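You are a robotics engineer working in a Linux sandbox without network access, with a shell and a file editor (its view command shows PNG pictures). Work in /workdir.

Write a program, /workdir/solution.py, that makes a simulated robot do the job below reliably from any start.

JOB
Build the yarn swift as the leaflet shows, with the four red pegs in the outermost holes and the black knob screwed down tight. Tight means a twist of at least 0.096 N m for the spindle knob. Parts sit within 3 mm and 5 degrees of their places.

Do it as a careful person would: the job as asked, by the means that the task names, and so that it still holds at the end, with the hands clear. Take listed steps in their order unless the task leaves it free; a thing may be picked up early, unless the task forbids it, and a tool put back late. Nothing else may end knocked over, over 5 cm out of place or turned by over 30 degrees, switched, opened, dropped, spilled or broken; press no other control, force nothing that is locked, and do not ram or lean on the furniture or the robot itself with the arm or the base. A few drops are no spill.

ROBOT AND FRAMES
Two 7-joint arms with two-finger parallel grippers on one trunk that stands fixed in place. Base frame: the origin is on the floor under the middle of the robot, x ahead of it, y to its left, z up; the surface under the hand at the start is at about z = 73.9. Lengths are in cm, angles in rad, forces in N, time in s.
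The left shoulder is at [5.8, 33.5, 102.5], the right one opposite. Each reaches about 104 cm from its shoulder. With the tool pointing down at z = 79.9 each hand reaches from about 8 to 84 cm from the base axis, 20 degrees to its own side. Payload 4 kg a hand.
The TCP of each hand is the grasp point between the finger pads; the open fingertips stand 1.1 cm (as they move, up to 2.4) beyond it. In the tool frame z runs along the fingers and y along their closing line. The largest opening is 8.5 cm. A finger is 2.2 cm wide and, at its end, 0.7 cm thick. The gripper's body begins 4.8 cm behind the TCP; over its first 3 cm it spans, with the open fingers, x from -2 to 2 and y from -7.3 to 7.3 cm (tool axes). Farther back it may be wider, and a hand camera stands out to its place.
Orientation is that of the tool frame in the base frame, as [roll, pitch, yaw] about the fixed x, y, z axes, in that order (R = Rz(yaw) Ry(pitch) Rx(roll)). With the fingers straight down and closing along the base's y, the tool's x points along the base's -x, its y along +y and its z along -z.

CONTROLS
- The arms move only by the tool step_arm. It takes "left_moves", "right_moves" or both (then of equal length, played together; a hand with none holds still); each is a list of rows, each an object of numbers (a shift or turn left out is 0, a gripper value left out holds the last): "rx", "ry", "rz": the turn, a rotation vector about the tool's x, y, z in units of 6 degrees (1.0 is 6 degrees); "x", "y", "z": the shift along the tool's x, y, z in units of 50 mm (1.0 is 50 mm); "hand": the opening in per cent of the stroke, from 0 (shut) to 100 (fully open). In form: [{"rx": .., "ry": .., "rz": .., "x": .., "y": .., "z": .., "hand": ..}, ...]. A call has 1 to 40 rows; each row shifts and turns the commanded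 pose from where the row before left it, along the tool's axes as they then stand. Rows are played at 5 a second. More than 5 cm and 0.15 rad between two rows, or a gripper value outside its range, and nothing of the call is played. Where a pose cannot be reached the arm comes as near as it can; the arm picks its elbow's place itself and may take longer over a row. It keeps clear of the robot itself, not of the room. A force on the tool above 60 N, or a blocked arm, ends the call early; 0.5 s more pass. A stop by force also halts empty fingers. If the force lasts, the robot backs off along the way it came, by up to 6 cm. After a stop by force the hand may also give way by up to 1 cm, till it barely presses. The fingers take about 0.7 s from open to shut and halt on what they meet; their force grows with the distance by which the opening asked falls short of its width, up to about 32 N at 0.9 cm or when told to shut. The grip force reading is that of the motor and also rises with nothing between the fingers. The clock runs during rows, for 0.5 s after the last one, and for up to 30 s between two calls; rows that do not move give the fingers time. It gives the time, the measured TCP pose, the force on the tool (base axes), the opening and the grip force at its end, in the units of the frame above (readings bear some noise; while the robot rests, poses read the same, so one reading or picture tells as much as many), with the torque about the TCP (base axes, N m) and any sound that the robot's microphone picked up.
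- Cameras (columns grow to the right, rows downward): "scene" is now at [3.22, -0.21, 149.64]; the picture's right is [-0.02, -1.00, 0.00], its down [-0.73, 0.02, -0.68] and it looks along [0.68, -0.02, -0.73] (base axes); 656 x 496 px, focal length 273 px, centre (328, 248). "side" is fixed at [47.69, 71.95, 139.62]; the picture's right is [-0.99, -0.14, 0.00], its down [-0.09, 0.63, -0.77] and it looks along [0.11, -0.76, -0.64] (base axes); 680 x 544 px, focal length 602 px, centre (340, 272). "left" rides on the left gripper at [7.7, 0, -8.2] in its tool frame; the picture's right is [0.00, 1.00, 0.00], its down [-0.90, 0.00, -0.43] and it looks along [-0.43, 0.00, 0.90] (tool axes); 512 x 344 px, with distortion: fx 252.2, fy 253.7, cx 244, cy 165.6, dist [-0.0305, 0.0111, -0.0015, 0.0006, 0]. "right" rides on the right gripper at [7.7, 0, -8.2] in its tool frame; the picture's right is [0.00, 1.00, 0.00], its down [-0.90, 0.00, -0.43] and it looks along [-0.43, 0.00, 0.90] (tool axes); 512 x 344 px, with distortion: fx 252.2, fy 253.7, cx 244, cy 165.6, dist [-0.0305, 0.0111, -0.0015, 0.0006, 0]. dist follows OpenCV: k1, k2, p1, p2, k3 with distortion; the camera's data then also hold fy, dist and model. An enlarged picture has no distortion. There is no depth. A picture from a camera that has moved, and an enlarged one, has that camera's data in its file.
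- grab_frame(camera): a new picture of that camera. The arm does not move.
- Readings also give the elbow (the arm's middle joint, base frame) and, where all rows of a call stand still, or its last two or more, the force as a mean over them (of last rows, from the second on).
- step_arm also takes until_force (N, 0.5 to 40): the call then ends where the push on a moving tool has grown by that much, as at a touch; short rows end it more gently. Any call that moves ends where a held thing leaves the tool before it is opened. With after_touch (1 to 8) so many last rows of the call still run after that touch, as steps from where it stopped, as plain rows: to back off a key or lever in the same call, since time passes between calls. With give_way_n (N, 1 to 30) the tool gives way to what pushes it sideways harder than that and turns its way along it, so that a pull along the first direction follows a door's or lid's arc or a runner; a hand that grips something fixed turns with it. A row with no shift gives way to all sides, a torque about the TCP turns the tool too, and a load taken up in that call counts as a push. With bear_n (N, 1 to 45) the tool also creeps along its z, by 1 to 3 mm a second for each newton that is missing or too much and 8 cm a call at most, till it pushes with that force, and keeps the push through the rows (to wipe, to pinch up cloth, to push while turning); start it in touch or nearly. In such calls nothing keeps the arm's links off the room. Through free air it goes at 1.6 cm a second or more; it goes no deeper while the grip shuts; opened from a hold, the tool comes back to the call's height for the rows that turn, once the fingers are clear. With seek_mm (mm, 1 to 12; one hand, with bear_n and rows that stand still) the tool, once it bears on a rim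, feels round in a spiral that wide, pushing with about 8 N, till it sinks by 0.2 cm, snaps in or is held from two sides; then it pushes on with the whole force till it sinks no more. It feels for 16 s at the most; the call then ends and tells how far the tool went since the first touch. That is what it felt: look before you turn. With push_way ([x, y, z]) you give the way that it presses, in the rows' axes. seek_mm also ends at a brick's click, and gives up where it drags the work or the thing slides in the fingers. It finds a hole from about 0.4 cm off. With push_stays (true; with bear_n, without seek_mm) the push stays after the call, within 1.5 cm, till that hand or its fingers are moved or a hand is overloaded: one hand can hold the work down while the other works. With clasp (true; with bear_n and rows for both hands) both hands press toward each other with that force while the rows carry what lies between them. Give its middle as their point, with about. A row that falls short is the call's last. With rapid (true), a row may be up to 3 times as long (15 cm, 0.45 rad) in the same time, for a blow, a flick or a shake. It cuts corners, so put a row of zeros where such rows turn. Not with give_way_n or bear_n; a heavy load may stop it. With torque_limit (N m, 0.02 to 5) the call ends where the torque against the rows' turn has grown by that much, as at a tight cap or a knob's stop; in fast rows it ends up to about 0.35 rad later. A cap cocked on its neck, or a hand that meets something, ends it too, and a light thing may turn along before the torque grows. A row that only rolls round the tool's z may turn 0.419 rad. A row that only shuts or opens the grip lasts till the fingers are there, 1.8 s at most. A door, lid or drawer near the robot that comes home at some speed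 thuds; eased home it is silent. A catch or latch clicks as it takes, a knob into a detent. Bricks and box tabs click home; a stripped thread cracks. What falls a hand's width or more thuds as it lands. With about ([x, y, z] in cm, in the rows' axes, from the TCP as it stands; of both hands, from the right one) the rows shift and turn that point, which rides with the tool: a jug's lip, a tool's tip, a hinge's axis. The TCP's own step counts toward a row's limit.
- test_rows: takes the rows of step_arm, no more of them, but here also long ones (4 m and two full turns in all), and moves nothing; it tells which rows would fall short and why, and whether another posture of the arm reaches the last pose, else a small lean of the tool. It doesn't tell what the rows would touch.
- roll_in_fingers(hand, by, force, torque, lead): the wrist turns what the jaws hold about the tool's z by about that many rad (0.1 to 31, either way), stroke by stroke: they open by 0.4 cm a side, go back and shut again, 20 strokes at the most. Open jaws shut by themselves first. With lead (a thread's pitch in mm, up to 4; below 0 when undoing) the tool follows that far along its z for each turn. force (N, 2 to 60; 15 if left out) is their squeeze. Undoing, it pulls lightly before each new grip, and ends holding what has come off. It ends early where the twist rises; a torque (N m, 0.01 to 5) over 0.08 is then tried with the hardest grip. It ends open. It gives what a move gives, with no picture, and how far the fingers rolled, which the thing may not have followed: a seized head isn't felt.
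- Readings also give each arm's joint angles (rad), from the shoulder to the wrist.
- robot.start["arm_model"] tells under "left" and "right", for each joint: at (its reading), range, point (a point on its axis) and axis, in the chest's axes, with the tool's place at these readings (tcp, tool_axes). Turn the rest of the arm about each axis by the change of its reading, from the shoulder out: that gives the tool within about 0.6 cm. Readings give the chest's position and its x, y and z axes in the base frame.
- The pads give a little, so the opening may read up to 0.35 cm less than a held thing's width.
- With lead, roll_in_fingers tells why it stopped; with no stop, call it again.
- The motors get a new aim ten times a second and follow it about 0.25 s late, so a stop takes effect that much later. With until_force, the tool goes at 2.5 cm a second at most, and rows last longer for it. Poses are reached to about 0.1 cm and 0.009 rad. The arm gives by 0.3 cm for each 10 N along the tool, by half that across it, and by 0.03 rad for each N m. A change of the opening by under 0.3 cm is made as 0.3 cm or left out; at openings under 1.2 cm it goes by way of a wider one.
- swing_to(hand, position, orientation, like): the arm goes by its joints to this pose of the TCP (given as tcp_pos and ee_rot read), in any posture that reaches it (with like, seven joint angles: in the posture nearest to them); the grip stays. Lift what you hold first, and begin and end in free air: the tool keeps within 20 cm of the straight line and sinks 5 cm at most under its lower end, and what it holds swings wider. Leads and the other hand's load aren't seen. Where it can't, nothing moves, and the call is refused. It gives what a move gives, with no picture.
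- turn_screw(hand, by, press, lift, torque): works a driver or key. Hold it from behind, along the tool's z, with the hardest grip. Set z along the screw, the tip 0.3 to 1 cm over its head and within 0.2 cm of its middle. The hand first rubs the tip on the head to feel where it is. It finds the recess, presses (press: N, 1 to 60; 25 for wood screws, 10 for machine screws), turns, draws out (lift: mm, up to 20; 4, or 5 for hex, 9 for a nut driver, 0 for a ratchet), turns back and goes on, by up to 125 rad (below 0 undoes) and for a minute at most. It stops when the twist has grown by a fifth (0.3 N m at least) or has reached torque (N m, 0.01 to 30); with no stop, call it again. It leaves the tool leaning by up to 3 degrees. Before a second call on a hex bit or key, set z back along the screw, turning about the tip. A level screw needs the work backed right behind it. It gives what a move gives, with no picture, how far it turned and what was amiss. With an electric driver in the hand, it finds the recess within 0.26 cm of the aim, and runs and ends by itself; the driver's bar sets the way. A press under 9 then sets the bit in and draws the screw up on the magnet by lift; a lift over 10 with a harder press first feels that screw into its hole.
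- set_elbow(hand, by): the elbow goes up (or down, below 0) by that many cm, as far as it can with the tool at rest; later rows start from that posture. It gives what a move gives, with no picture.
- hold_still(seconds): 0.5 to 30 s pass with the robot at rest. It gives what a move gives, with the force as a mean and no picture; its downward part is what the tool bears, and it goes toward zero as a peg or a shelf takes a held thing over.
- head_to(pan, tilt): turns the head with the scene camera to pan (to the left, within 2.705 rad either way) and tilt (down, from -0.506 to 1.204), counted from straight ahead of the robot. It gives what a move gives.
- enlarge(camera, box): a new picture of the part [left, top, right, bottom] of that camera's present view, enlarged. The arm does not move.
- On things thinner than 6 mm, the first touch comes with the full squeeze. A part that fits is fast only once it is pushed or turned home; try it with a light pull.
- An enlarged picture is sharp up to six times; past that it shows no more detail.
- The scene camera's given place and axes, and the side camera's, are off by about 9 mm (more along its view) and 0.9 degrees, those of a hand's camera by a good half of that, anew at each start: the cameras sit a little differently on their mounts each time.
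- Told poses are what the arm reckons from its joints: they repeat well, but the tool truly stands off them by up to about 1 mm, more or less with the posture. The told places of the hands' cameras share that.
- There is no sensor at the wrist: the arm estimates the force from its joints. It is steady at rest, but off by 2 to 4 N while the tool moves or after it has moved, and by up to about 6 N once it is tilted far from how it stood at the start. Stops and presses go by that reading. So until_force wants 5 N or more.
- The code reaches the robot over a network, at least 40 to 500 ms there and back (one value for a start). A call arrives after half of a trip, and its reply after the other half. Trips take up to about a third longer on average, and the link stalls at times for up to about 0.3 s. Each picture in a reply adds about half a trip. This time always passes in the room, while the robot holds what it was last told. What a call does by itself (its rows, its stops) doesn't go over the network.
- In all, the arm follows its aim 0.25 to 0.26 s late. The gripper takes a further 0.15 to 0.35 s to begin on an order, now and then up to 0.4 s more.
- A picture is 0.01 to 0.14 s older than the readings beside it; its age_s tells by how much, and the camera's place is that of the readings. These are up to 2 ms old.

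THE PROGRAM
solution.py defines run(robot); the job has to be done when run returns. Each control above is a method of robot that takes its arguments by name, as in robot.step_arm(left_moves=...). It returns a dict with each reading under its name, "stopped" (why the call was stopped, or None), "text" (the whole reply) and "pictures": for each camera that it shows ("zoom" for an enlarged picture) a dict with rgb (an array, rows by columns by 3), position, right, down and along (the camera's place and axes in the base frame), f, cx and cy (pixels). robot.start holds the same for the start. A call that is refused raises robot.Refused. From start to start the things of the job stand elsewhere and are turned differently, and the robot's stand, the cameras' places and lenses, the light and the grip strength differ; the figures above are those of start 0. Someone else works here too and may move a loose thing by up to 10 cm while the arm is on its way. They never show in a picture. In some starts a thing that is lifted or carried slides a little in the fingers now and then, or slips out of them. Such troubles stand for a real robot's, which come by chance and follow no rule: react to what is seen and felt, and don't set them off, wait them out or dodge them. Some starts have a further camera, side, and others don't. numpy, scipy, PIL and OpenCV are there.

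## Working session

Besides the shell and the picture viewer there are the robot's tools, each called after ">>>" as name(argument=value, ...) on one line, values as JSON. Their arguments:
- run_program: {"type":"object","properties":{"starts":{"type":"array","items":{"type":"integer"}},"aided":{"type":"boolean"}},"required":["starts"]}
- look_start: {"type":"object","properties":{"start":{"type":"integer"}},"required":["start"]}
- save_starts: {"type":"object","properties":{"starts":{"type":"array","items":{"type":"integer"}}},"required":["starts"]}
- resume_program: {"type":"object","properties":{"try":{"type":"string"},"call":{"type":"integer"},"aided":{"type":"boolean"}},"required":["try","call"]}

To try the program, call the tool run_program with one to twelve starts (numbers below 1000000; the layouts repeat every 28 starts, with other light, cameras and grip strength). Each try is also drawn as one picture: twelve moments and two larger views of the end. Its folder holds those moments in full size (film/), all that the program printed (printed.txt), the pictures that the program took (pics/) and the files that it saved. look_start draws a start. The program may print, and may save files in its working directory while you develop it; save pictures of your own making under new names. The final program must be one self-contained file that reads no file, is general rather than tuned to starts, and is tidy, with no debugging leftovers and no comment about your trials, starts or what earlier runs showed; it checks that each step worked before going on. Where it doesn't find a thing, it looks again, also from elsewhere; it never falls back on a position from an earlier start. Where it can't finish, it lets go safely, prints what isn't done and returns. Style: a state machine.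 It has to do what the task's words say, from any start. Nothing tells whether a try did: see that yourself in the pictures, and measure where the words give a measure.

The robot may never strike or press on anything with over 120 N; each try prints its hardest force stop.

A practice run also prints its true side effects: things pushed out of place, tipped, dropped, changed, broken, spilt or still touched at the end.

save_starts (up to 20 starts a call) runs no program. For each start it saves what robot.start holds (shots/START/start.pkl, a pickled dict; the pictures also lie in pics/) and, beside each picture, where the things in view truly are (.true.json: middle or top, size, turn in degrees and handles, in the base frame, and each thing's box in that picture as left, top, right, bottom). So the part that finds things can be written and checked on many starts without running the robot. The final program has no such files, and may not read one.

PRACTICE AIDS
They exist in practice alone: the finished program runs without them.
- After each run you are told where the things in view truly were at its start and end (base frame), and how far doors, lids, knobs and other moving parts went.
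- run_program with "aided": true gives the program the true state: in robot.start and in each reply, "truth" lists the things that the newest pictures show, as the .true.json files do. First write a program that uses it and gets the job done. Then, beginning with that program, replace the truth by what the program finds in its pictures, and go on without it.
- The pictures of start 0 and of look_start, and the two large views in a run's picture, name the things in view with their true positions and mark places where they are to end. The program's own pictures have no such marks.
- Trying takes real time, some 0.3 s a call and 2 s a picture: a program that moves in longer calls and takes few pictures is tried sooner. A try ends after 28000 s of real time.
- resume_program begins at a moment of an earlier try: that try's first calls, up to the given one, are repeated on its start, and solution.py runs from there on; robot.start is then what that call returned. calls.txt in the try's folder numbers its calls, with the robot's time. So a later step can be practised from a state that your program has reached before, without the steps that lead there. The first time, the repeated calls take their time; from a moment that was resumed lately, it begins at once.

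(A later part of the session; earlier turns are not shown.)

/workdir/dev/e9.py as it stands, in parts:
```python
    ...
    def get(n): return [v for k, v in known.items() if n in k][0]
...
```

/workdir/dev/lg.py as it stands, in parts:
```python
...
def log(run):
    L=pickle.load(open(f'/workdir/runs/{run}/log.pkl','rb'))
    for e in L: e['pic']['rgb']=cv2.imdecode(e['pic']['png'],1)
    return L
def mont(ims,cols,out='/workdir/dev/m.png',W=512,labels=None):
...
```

```bash
cd /workdir; ls; ls dev runs; cat dev/base.py
```

```text
dev
pics
runs
shots
solution.py
start0
dev:
base.py
e1.py
e2.py
e3.py
e4.py
e5.py
e6.py
e7.py
e8.py
e9.py
gv.py
lg.py
list.py
m.png
m0.png
m1.png
mont.py
pic.py

runs:
002_start0
003_start7
004_start0
005_start0
006_start0
007_start0
008_start0
009_start0
010_start1
010_start10
010_start12
010_start13
010_start2
010_start7
011_start0
012_start11
012_start14
012_start15
012_start16
012_start17
012_start19
012_start3
012_start4
012_start5
012_start6
012_start8
012_start9
import time
import numpy as np
import cv2
from scipy.spatial.transform import Rotation as Rot
np.set_printoptions(precision=2, suppress=True, linewidth=200)
D = np.radians

def down(yaw, lean=0.0):
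    return (Rot.from_euler('z', yaw) * Rot.from_euler('y', np.pi - lean)).as_matrix()
def unit(a): return np.array([np.cos(a), np.sin(a), 0.0])
def near(a, ref, period=2*np.pi): return ref + (a - ref + period/2) % period - period/2

class Arm:
    def __init__(self, robot, side, st):
        self.robot, self.side = robot, side
        self.sh = np.array([6, 33.3 if side == 'left' else -33.3, 102.5])
        self.read(st)
        self.cp = self.p.copy()
        psi = np.arctan2(*(self.p - self.sh)[1::-1])
        h = np.arctan2(-self.R[0, 1], self.R[1, 1])
        self.h = near(h, psi + np.pi + (-1 if side == 'left' else 1) * self.q[6])
        self.lean = np.arcsin(self.R[:, 2] @ unit(self.h))
    def read(self, r):
        s = self.side
        self.last = r
        self.p = np.array(r[s + '_tcp_pos'], float)
        self.R = Rot.from_euler('xyz', r[s + '_ee_rot']).as_matrix()
        self.w = r[s + '_width']; self.F = np.array(r[s + '_wrist_force']); self.T = np.array(r[s + '_wrist_torque'])
        self.q = r[s + '_joint angles']
    def rows(self, p, h, lean, width=None, step=3.0, turn=0.14, n=None):
        p = np.asarray(p, float)
        n = n or int(max(1, np.ceil(np.linalg.norm(p - self.cp) / step), np.ceil(np.hypot(h - self.h, lean - self.lean) / turn)))
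        out = []
        dp = (p - self.cp) / n
        Rk = down(self.h, self.lean)
        for k in range(1, n + 1):
            Rn = down(self.h + (h - self.h) * k / n, self.lean + (lean - self.lean) * k / n)
            d = Rk.T @ dp / 5
            r = np.degrees(Rot.from_matrix(Rk.T @ Rn).as_rotvec()) / 6
            row = dict(x=d[0], y=d[1], z=d[2], rx=r[0], ry=r[1], rz=r[2])
            if width is not None: row['hand'] = float(np.clip(width / 8.5 * 100, 0, 100))
            out.append({a: float(b) for a, b in row.items()})
            Rk = Rn
        self.cp, self.h, self.lean = p.copy(), h, lean
        return out
    def play(self, rows, **kw):
        for i in range(0, len(rows), 40):
            r = self.robot.step_arm(**{self.side + '_moves': rows[i:i + 40]}, **kw)
            self.read(r)
            if r['stopped']:
                self.cp = self.p.copy()
                break
        return r
    def say(self, r, tag):
        extra = [l for l in r['text'].split('\n') if not l.startswith(('left_', 'right_', 'chest', 'head', 'time_s', 'left joints', 'right joints'))]
        print(self.side[0], tag, 'got', self.p, 'rot(deg)', np.degrees(Rot.from_matrix(self.R @ down(self.h, self.lean).T).as_rotvec()), 'w', self.w, 'F', self.F, 'T', self.T, 'q7', self.q[6], 't', r['time_s'], r['stopped'] or '', extra or '')
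    def go(self, p, h=None, lean=None, width=None, step=3.0, n=None, tail=0, **kw):
        h = self.h if h is None else h
        lean = self.lean if lean is None else lean
        r = self.play(self.rows(p, h, lean, width, step, n=n) + [{'x': 0.0}] * tail, **kw)
        self.say(r, 'go %s' % np.array(p, float))
        return r
    def z(self, z, **kw): return self.go([self.cp[0], self.cp[1], z], **kw)
    def grip(self, width, tail=0):
        r = self.play([{'hand': float(np.clip(width / 8.5 * 100, 0, 100))}] + [{'x': 0.0}] * tail)
        self.say(r, 'grip %s f %s' % (width, r[self.side + '_finger_force']))
        return r
    def still(self, s=1.0):
        r = self.robot.hold_still(seconds=s); self.read(r); self.say(r, 'still'); return r
    def pic(self, *names):
        r = self.robot.grab_frame(camera=self.side)
        for n in names:
            for t in truth(r, n): print('   T', t['name'], t['centre'], t['yaw'], t['tilt'], t['foot_top_z'], {k:v for k,v in t.items() if k not in ('name','centre','yaw','tilt','foot_top_z','size')})
        return r

def truth(r, name):
    return [t for t in r.get('truth', []) if name in t['name']]

def proj(d, P):
    q = np.atleast_2d(P) - d['position']
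    z = q @ d['along']
    return np.c_[q @ d['right'] / z * d['f'] + d['cx'], q @ d['down'] / z * d.get('fy', d['f']) + d['cy']]
def back(d, uv, z):
    uv = np.atleast_2d(uv)
    r = (uv[:, :1] - d['cx']) / d['f'] * d['right'] + (uv[:, 1:] - d['cy']) / d.get('fy', d['f']) * d['down'] + d['along']
    return d['position'] + r * ((z - d['position'][2]) / r[:, 2:])
def hole(robot, A, P):
    d = robot.grab_frame(camera=A.side)['pictures'][A.side]
    u, v = proj(d, P)[0]
    z = robot.enlarge(camera=A.side, box=[int(u - 45), int(v - 30), int(u + 45), int(v + 30)])['pictures']['zoom']
    g = cv2.GaussianBlur(z['rgb'][..., 0], (0, 0), 1.5)
    u, v = proj(z, P)[0]
    best = None
    for th in range(30, 200, 10):
        n, lab, st, c = cv2.connectedComponentsWithStats((g < th).astype(np.uint8))
        for i in range(1, n):
            x, y, w, h, a = st[i]
            if 40 < w < 130 and 40 < h < 130 and a > 0.72 * w * h and np.hypot(c[i][0] - u, c[i][1] - v) < 120:
                best = c[i], w, h, th
        if best and th > best[3] + 20: break
    print('hole', best)
    return back(z, best[0], P[2])[0]
```

```bash
cd /workdir; cat dev/e9.py; cat dev/lg.py; cat dev/pic.py; cat dev/mont.py
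```

```text
import pickle
def run(robot):
    s = robot.start
    L = Arm(robot, 'left', s); R = Arm(robot, 'right', s)
    log = []; known = {}
    for A in (L, R): A.say = lambda r, tag: print(tag, r['stopped'], r['time_s']) if r['stopped'] or 'heard' in r['text'] else None
    def note(r, tag, A=None):
        for t in r['truth']:
            key = t['name']
            if 'peg' not in key:
                if key in known and np.linalg.norm(np.array(known[key]['centre']) - t['centre']) > 1 and not tag.startswith(('held', 'put')): print('MOVED', tag, key, known[key]['centre'], t['centre'], known[key]['yaw'], t['yaw'])
                known[key] = t
        for k, p in r['pictures'].items():
            q = {a: b for a, b in p.items() if a != 'rgb'}
            q['png'] = cv2.imencode('.png', p['rgb'])[1]
            log.append(dict(tag=tag, cam=k, pic=q, truth=r['truth'], side=A and A.side, p=A and A.p, R=A and A.R, w=A and A.w))
        return r
    def get(n): return [v for k, v in known.items() if n in k][0]
    def shot(A, tag, P=None, half=60):
        d = note(robot.grab_frame(camera=A.side), tag, A)
        if P is not None:
            u, v = proj(d['pictures'][A.side], P)[0]
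            u = np.clip(u, half * 1.5, 511 - half * 1.5); v = np.clip(v, half, 343 - half)
            note(robot.enlarge(camera=A.side, box=[int(u - half * 1.5), int(v - half), int(u + half * 1.5), int(v + half)]), tag, A)
        return d
    def psi(A, P): return np.arctan2(*(np.array(P) - A.sh)[1::-1])
    def lean_for(A, P):
        for l in (0, -12, -22, -32, -40):
            if np.linalg.norm(np.array(P) - 31 * down(psi(A, P) + np.pi, D(l))[:, 2] - A.sh) < 70.5: return D(l)
        return D(-40)
    def view(A, T, h, lean, d):
        Rm = down(h, lean)
        A.go(T - Rm @ (np.array([7.7, 0, -8.2]) + d * np.array([-0.43, 0, 0.903])), h, lean, width=8.5)
    note(s, 'start')
    L.go([30, 55, 105], D(200)); R.go([30, -55, 105], D(160))
    robot.head_to(pan=0.0, tilt=0.85)
    r = note(robot.grab_frame(camera='scene'), 'survey')
    foot = get('foot'); mat = foot['foot_top_z'][0]
    F = np.array(foot['centre']); a = D(foot['yaw'] + 90); C = F - 6 * unit(a); C[2] = mat
    pegs = [t for t in r['truth'] if 'peg' in t['name']]
    for v in (-25, 25):
        u, w = proj(r['pictures']['scene'], C + v * unit(a + np.pi / 2))[0]
        note(robot.enlarge(camera='scene', box=[int(u - 95), int(w - 72), int(u + 95), int(w + 72)]), 'survey')
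    def carry(A, name, P, k):
        p0 = A.cp.copy(); 
        for j, d in enumerate(([0, 0, 0], [0, 0, 3], [0, 0, 9], [1, -6 * np.sign(A.sh[1]), 9], [0, 0, 9], [0, 0, 1.6])):
            if j: A.go(p0 + d, step=2.5)
            r = shot(A, 'held %s %d' % (name, j), A.p + A.R[:, 2] * k if j in (0, 4) else None, 70)
            ts = [t for t in r['truth'] if name in t['name']]
            if not ts: print(name, j, 'not in view', A.w); continue
            t = min(ts, key=lambda t: np.linalg.norm(t['centre'] - A.p))
            rel = t['centre'] - A.p
            if j == 0: rel0 = rel
            if np.linalg.norm(rel - rel0) > 0.17 or t['tilt'] > 0: print('SLIP', name, j, rel - rel0, t['tilt'], t['yaw'], A.w, r and A.last['time_s'])
            if A.w < 0.5: break
        A.w > 0.5 and A.go(p0, step=0.5, until_force=8); A.grip(3.2 if name == 'peg' else 4.6); A.z(mat + 16); shot(A, 'put ' + name)
    def calib(A, name):
        b = get(name); c = np.array(b['centre']); c[2] = b['foot_top_z'][1]; e = unit(D(b['yaw'])); sc = b['size'][0] / 42
        T = min((c + 15.3 * sc * e, c - 15.3 * sc * e), key=lambda P: abs(np.linalg.norm((P - A.sh)[:2]) - 45))
        ps = psi(A, T) + np.pi
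        for h, l, d in ((0, -20, 34), (-100, 0, 20), (0, -35, 20), (0, 12, 22), (100, 0, 20)):
            view(A, T, ps + D(h), D(l), d); shot(A, 'calib ' + name, T, 60)
    def bar(A, name):
        b = get(name); c = np.array(b['centre'])
        h = near(D(b['yaw']), psi(A, c) + np.pi, np.pi); g = c + 3.3 * unit(h)
        A.go([g[0], g[1], mat + 11], h, 0, width=4.6); shot(A, 'over ' + name, c, 70)
        b = get(name); c = np.array(b['centre']); h = near(D(b['yaw']), h, np.pi); g = c + 3.3 * unit(h)
        A.go([g[0], g[1], mat + 6], h); A.z(mat + 2.95, step=1.5, until_force=15); A.grip(0)
        carry(A, name, c, 0)
    def small(A, name, hz):
        c = np.array(get(name)['centre']); h = psi(A, c) + np.pi; l = lean_for(A, c + [0, 0, 6])
        A.go([c[0], c[1], mat + 14], h, l, width=8.5); shot(A, 'over ' + name, c, 45)
        c = np.array(get(name)['centre'])
        A.go([c[0], c[1], mat + 9], h, l); shot(A, 'over ' + name, c, 45)
        c = np.array(get(name)['centre']); z0 = get(name)['foot_top_z'][0]
        g = c - down(h, l)[:, 2] * 1.6; g[2] = z0 + hz + 0.15 * (l < 0)
        A.go(g + [0, 0, 4], width=4.6); A.go(g, step=1.5, until_force=15); A.grip(0)
        carry(A, name, c, 1.5)
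    def home(A): A.z(mat + 22); A.go([30, 55 * np.sign(A.sh[1]), 105], D(180), 0)
    calib(R, 'dark'); small(R, 'collar', 2.55); home(R)
    calib(L, 'pale'); bar(L, 'pale')
    A = L if np.linalg.norm(get('dark')['centre'] - R.sh) > np.linalg.norm(get('dark')['centre'] - L.sh) - 6 else R
    if A is R: home(L)
    if np.linalg.norm((get('dark')['centre'] - A.sh)[:2]) < 69: bar(A, 'dark')
    home(L); small(R, 'knob', 3.7); home(R)
    A = L
    c = np.array(get('foot')['centre']); h = psi(A, c) + np.pi; l = lean_for(A, c + [0, 0, 12])
    for hz in (20, 12):
        A.go([c[0], c[1], mat + hz] + unit(h) * 3, h, l, width=8.5); shot(A, 'over foot', c, 110)
    A.z(mat + 20)
    for t in sorted(pegs, key=lambda t: np.linalg.norm(t['centre'] - A.sh))[:2]:
        c = np.array(t['centre']); h = near(a + np.pi / 4, psi(A, c) + np.pi, np.pi / 2); l = D(-15)
        A.go([c[0], c[1], mat + 18], h, l, width=8.5); shot(A, 'over peg', c, 70)
        A.go([c[0], c[1], mat + 13], h, l); r = shot(A, 'over peg', c, 70)
        c = np.array(min(truth(r, 'peg'), key=lambda t: np.linalg.norm(t['centre'] - c))['centre'])
        A.go([c[0], c[1], mat + 12], width=3.2); A.z(mat + 4.9, step=2); A.grip(0)
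        carry(A, 'peg', c, 1.5)
    pickle.dump(log, open('log.pkl', 'wb'))
import pickle,cv2,numpy as np
from PIL import Image, ImageDraw
np.set_printoptions(precision=3, suppress=True, linewidth=200)
def log(run):
    L=pickle.load(open(f'/workdir/runs/{run}/log.pkl','rb'))
    for e in L: e['pic']['rgb']=cv2.imdecode(e['pic']['png'],1)
    return L
def mont(ims,cols,out='/workdir/dev/m.png',W=512,labels=None):
    H=W*344//512
    M=Image.new('RGB',(cols*W,((len(ims)+cols-1)//cols)*H))
    for i,a in enumerate(ims):
        im=Image.fromarray(a); s=min(W/im.width,H/im.height)
        if s!=1: im=im.resize((int(im.width*s),int(im.height*s)),Image.LANCZOS)
        if labels: ImageDraw.Draw(im).text((3,3),labels[i],fill=(255,255,0))
        M.paste(im,((i%cols)*W,(i//cols)*H))
    M.save(out)
import json,numpy as np,cv2
from PIL import Image
np.set_printoptions(precision=3, suppress=True, linewidth=200)
def load(path):
    path=path.replace('.png','')
    d=json.load(open(path+'.json'))
    d={k:(np.array(v) if isinstance(v,list) else v) for k,v in d.items()}
    d['rgb']=np.array(Image.open(path+'.png').convert('RGB'))
    return d
def back(d,uv,z):
    uv=np.array(uv,float).reshape(-1,1,2)
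    K=np.array([[d['f'],0,d['cx']],[0,d.get('fy',d['f']),d['cy']],[0,0,1]])
    n=cv2.undistortPoints(uv,K,np.array(d.get('dist',np.zeros(5)),float)).reshape(-1,2)
    r=n[:,:1]*d['right']+n[:,1:]*d['down']+d['along']
    return d['position']+r*((z-d['position'][2])/r[:,2:])
import sys,glob,os
from PIL import Image, ImageDraw
out=sys.argv[1]; cols=int(sys.argv[2]); fs=sys.argv[3:]
ims=[Image.open(f).convert('RGB') for f in fs]
W=int(os.environ.get('W',512)); H=int(os.environ.get('H',W*344//512))
rows=(len(ims)+cols-1)//cols
M=Image.new('RGB',(cols*W,rows*H))
for i,(im,f) in enumerate(zip(ims,fs)):
    s=min(W/im.width,H/im.height)
    im=im.resize((int(im.width*s),int(im.height*s)),Image.LANCZOS) if s!=1 else im
    ImageDraw.Draw(im).text((3,3),'/'.join(f.split('/')[-3:]).replace('pics/',''),fill=(255,255,0))
    M.paste(im,((i%cols)*W,(i//cols)*H))
M.save(out)
```

View /workdir/start0/pics/000_scene.png

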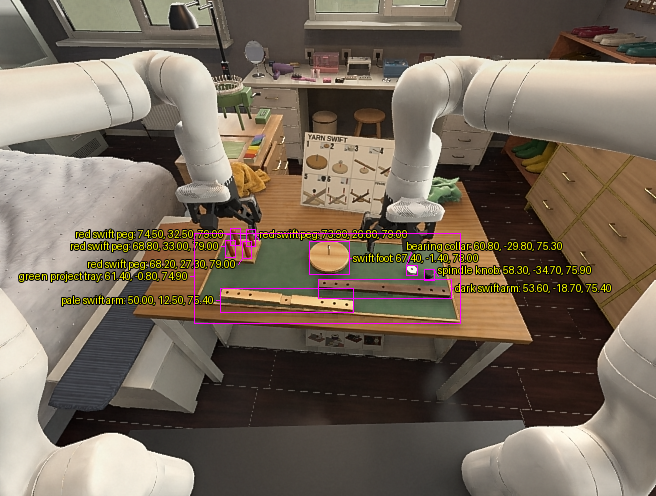

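```bash
cd /workdir; cat > dev/v1.py <<'E'
import sys; sys.path.insert(0,'dev')
from lg import *
import glob
runs=sorted([r.split('/')[-1] for r in glob.glob('runs/01[02]_*')], key=lambda s:int(s.split('start')[1]))
ims=[];labs=[]
for r in runs:
    L=log(r)
    e=[e for e in L if e['tag']=='survey'][0]
    ims.append(e['pic']['rgb'][60:400,70:590]); labs.append(r)
mont(ims[:9],3,'dev/m0.png',W=520,labels=labs[:9]); mont(ims[9:],3,'dev/m1.png',W=520,labels=labs[9:])
L=log('012_start5')
for e in L: print(e['tag'],e['cam'],e['pic']['rgb'].shape,round(float(e['pic']['f'])),e['side'], end=' | ')
print(L[5]['truth'])
print({k:v for k,v in L[9]['pic'].items() if k not in('rgb','png')})
E
python3 dev/v1.py
```

```text
start scene (496, 656, 3) 253 None | start right (344, 512, 3) 252 None | start left (344, 512, 3) 252 None | start side (544, 680, 3) 585 None | survey scene (496, 656, 3) 253 None | survey zoom (496, 656, 3) 871 None | survey zoom (496, 656, 3) 871 None | calib dark right (344, 512, 3) 252 right | calib dark zoom (346, 512, 3) 713 right | calib dark right (344, 512, 3) 252 right | calib dark zoom (346, 512, 3) 713 right | calib dark right (344, 512, 3) 252 right | calib dark zoom (346, 512, 3) 713 right | calib dark right (344, 512, 3) 252 right | calib dark zoom (346, 512, 3) 713 right | calib dark right (344, 512, 3) 252 right | calib dark zoom (346, 512, 3) 713 right | over collar right (344, 512, 3) 252 right | over collar zoom (346, 512, 3) 953 right | over collar right (344, 512, 3) 252 right | over collar zoom (346, 512, 3) 953 right | held collar 0 right (344, 512, 3) 252 right | held collar 0 zoom (346, 512, 3) 607 right | put collar right (344, 512, 3) 252 right | calib pale left (344, 512, 3) 252 left | calib pale zoom (346, 512, 3) 713 left | calib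 pale left (344, 512, 3) 252 left | calib pale zoom (346, 512, 3) 713 left | calib pale left (344, 512, 3) 252 left | calib pale zoom (346, 512, 3) 713 left | calib pale left (344, 512, 3) 252 left | calib pale zoom (346, 512, 3) 713 left | calib pale left (344, 512, 3) 252 left | calib pale zoom (346, 512, 3) 713 left | over pale left (344, 512, 3) 252 left | over pale zoom (346, 512, 3) 609 left | held pale 0 left (344, 512, 3) 252 left | held pale 0 zoom (346, 512, 3) 605 left | held pale 1 left (344, 512, 3) 252 left | held pale 2 left (344, 512, 3) 252 left | held pale 3 left (344, 512, 3) 252 left | held pale 4 left (344, 512, 3) 252 left | held pale 4 zoom (346, 512, 3) 605 left | held pale 5 left (344, 512, 3) 252 left | put pale left (344, 512, 3) 252 left | over dark right (344, 512, 3) 252 right | over dark zoom (346, 512, 3) 609 right | held dark 0 right (344, 512, 3) 252 right | held dark 0 zoom (346, 512, 3) 606 right | held dark 1 right (344, 512, 3) 252 right | held dark 2 right (344, 512, 3) 252 right | held dark 3 right (344, 512, 3) 252 right | held dark 4 right (344, 512, 3) 252 right | held dark 4 zoom (346, 512, 3) 606 right | held dark 5 right (344, 512, 3) 252 right | put dark right (344, 512, 3) 252 right | over knob right (344, 512, 3) 252 right | over knob zoom (346, 512, 3) 953 right | over knob right (344, 512, 3) 252 right | over knob zoom (346, 512, 3) 953 right | held knob 0 right (344, 512, 3) 252 right | held knob 0 zoom (346, 512, 3) 607 right | held knob 1 right (344, 512, 3) 252 right | held knob 2 right (344, 512, 3) 252 right | held knob 3 right (344, 512, 3) 252 right | held knob 4 right (344, 512, 3) 252 right | held knob 4 zoom (346, 512, 3) 607 right | held knob 5 right (344, 512, 3) 252 right | put knob right (344, 512, 3) 252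 right | over foot left (344, 512, 3) 252 left | over foot zoom (346, 512, 3) 385 left | over foot left (344, 512, 3) 252 left | over foot zoom (346, 512, 3) 385 left | over peg left (344, 512, 3) 252 left | over peg zoom (346, 512, 3) 610 left | over peg left (344, 512, 3) 252 left | over peg zoom (346, 512, 3) 609 left | held peg 0 left (344, 512, 3) 252 left | held peg 0 zoom (346, 512, 3) 607 left | held peg 1 left (344, 512, 3) 252 left | held peg 2 left (344, 512, 3) 252 left | held peg 3 left (344, 512, 3) 252 left | held peg 4 left (344, 512, 3) 252 left | held peg 4 zoom (346, 512, 3) 607 left | held peg 5 left (344, 512, 3) 252 left | put peg left (344, 512, 3) 252 left | over peg left (344, 512, 3) 252 left | over peg zoom (346, 512, 3) 610 left | over peg left (344, 512, 3) 252 left | over peg zoom (346, 512, 3) 609 left | held peg 0 left (344, 512, 3) 252 left | held peg 0 zoom (346, 512, 3) 607 left | held peg 1 left (344, 512, 3) 252 left | held peg 2 left (344, 512, 3) 252 left | held peg 3 left (344, 512, 3) 252 left | held peg 4 left (344, 512, 3) 252 left | held peg 4 zoom (346, 512, 3) 607 left | held peg 5 left (344, 512, 3) 252 left | put peg left (344, 512, 3) 252 left | [{'name': 'swift foot', 'centre': [64.7, -5.7, 78.3], 'size': [14.8, 14.8, 7.2], 'yaw': -96.0, 'tilt': 0, 'foot_top_z': [74.6, 81.9]}, {'name': 'bearing collar', 'centre': [55.9, -27.8, 75.4], 'size': [3.3, 3.2, 1.6], 'yaw': 155.0, 'tilt': 0, 'foot_top_z': [74.6, 76.2]}, {'name': 'pale swift arm', 'centre': [48.6, 15.4, 75.5], 'size': [43.3, 3.1, 1.8], 'yaw': -96.0, 'tilt': 0, 'foot_top_z': [74.6, 76.4]}, {'name': 'dark swift arm', 'centre': [50.5, -23.4, 75.5], 'size': [43.3, 3.1, 1.8], 'yaw': -96.0, 'tilt': 0, 'foot_top_z': [74.6, 76.4]}, {'name': 'red swift peg', 'centre': [66.5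, 29.8, 79.3], 'size': [1.9, 1.9, 8.9], 'yaw': -96.0, 'tilt': 0, 'foot_top_z': [74.8, 83.7]}, {'name': 'red swift peg', 'centre': [72.4, 29.1, 79.3], 'size': [1.9, 1.9, 8.9], 'yaw': -96.0, 'tilt': 0, 'foot_top_z': [74.8, 83.7]}, {'name': 'red swift peg', 'centre': [65.8, 23.9, 79.3], 'size': [1.9, 1.9, 8.9], 'yaw': -96.0, 'tilt': 0, 'foot_top_z': [74.8, 83.7]}, {'name': 'red swift peg', 'centre': [71.7, 23.3, 79.3], 'size': [1.9, 1.9, 8.9], 'yaw': -96.0, 'tilt': 0, 'foot_top_z': [74.8, 83.7]}, {'name': 'spindle knob', 'centre': [57.6, -42.3, 76.1], 'size': [3.2, 3.2, 3.0], 'yaw': 30.0, 'tilt': 0, 'foot_top_z': [74.6, 77.6]}]
{'position': array([ 46.43, -47.29,  94.61]), 'right': array([-0.953,  0.303, -0.003]), 'down': array([0.272, 0.86 , 0.432]), 'along': array([ 0.133,  0.411, -0.902]), 'f': 252.2, 'cx': 244.0, 'cy': 165.6, 'fy': 253.7, 'dist': array([-0.03 ,  0.011, -0.002,  0.001,  0.   ]), 'model': 'radial', 'age_s': 0.033}
```

View /workdir/dev/m0.png

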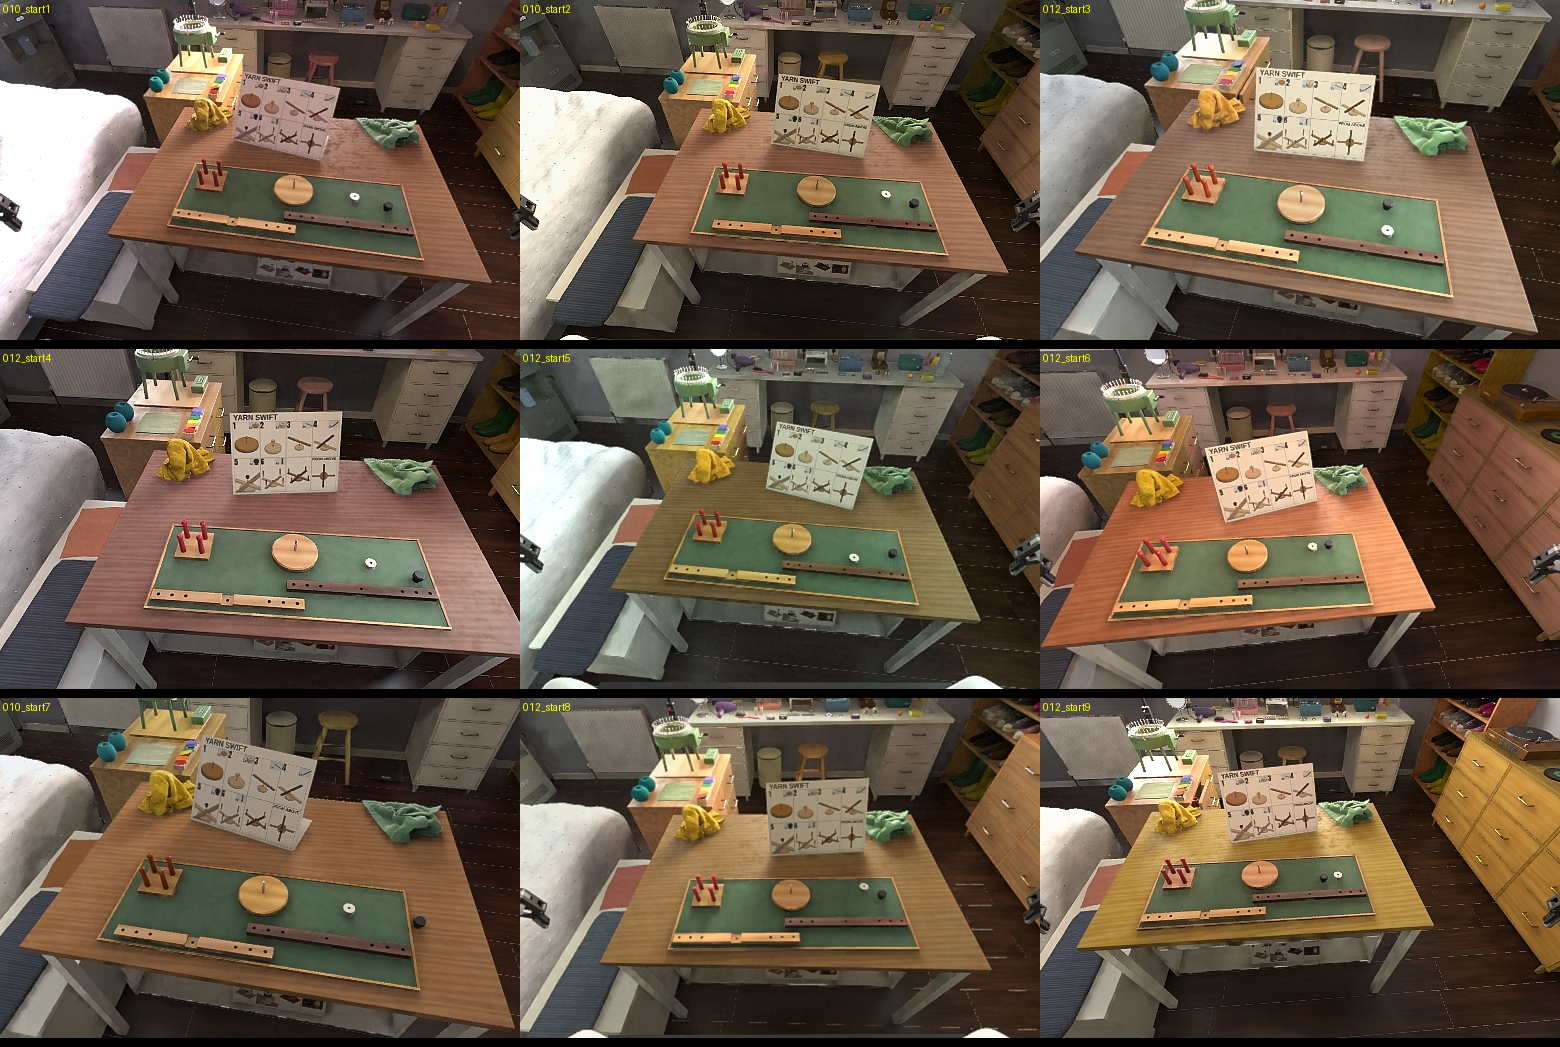

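View /workdir/dev/m1.png

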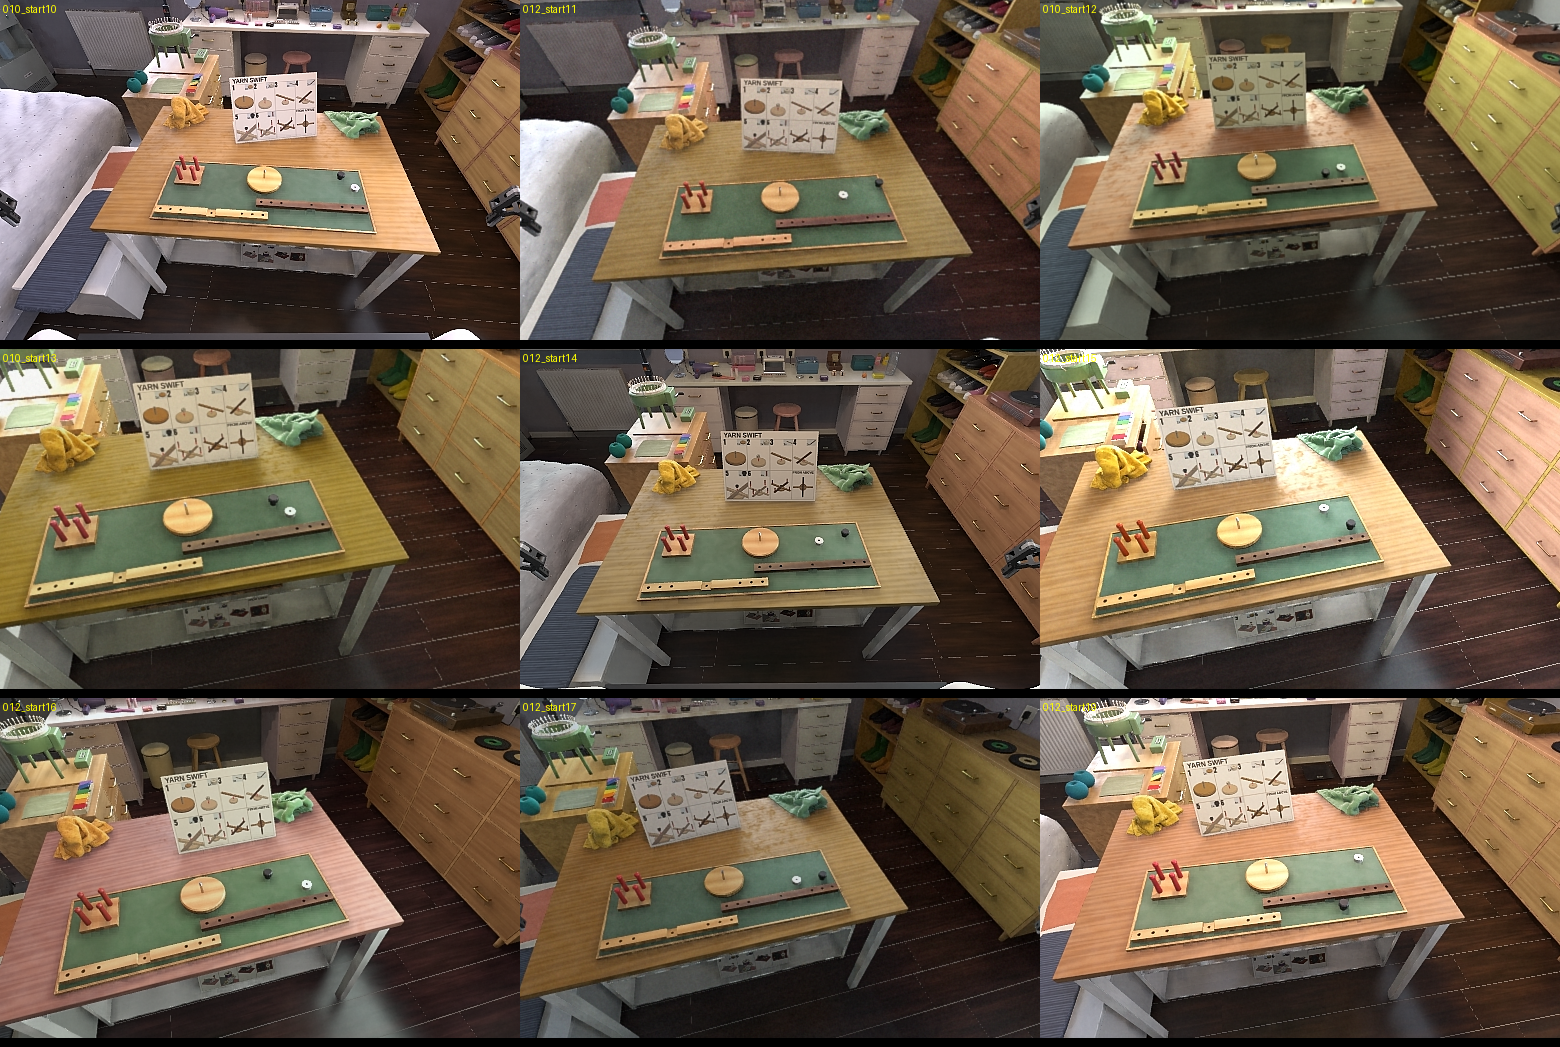

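```bash
cd /workdir; cat > dev/v2.py <<'E'
import sys; sys.path.insert(0,'dev')
from lg import *
L=log(sys.argv[1])
sel=[]
seen={}
for e in L:
    t=e['tag']
    if t in('start','survey'): continue
    if t.startswith('held') and not t.endswith(' 4'): continue
    k=(t,e['cam']); seen[k]=seen.get(k,0)+1
    if t.startswith('put'): continue
    if t.startswith('calib') and (seen[k]>2 or e['cam']!='zoom'): continue
    if t.startswith('over') and seen[k]>1 and e['cam']!='zoom': continue
    if 'peg' in t and seen[k]>1: continue
    sel.append(e)
print(len(sel))
mont([e['pic']['rgb'] for e in sel[:30]],5,W=390,labels=[e['tag'] for e in sel[:30]])
E
python3 dev/v2.py 012_start9
```

```text
25
```

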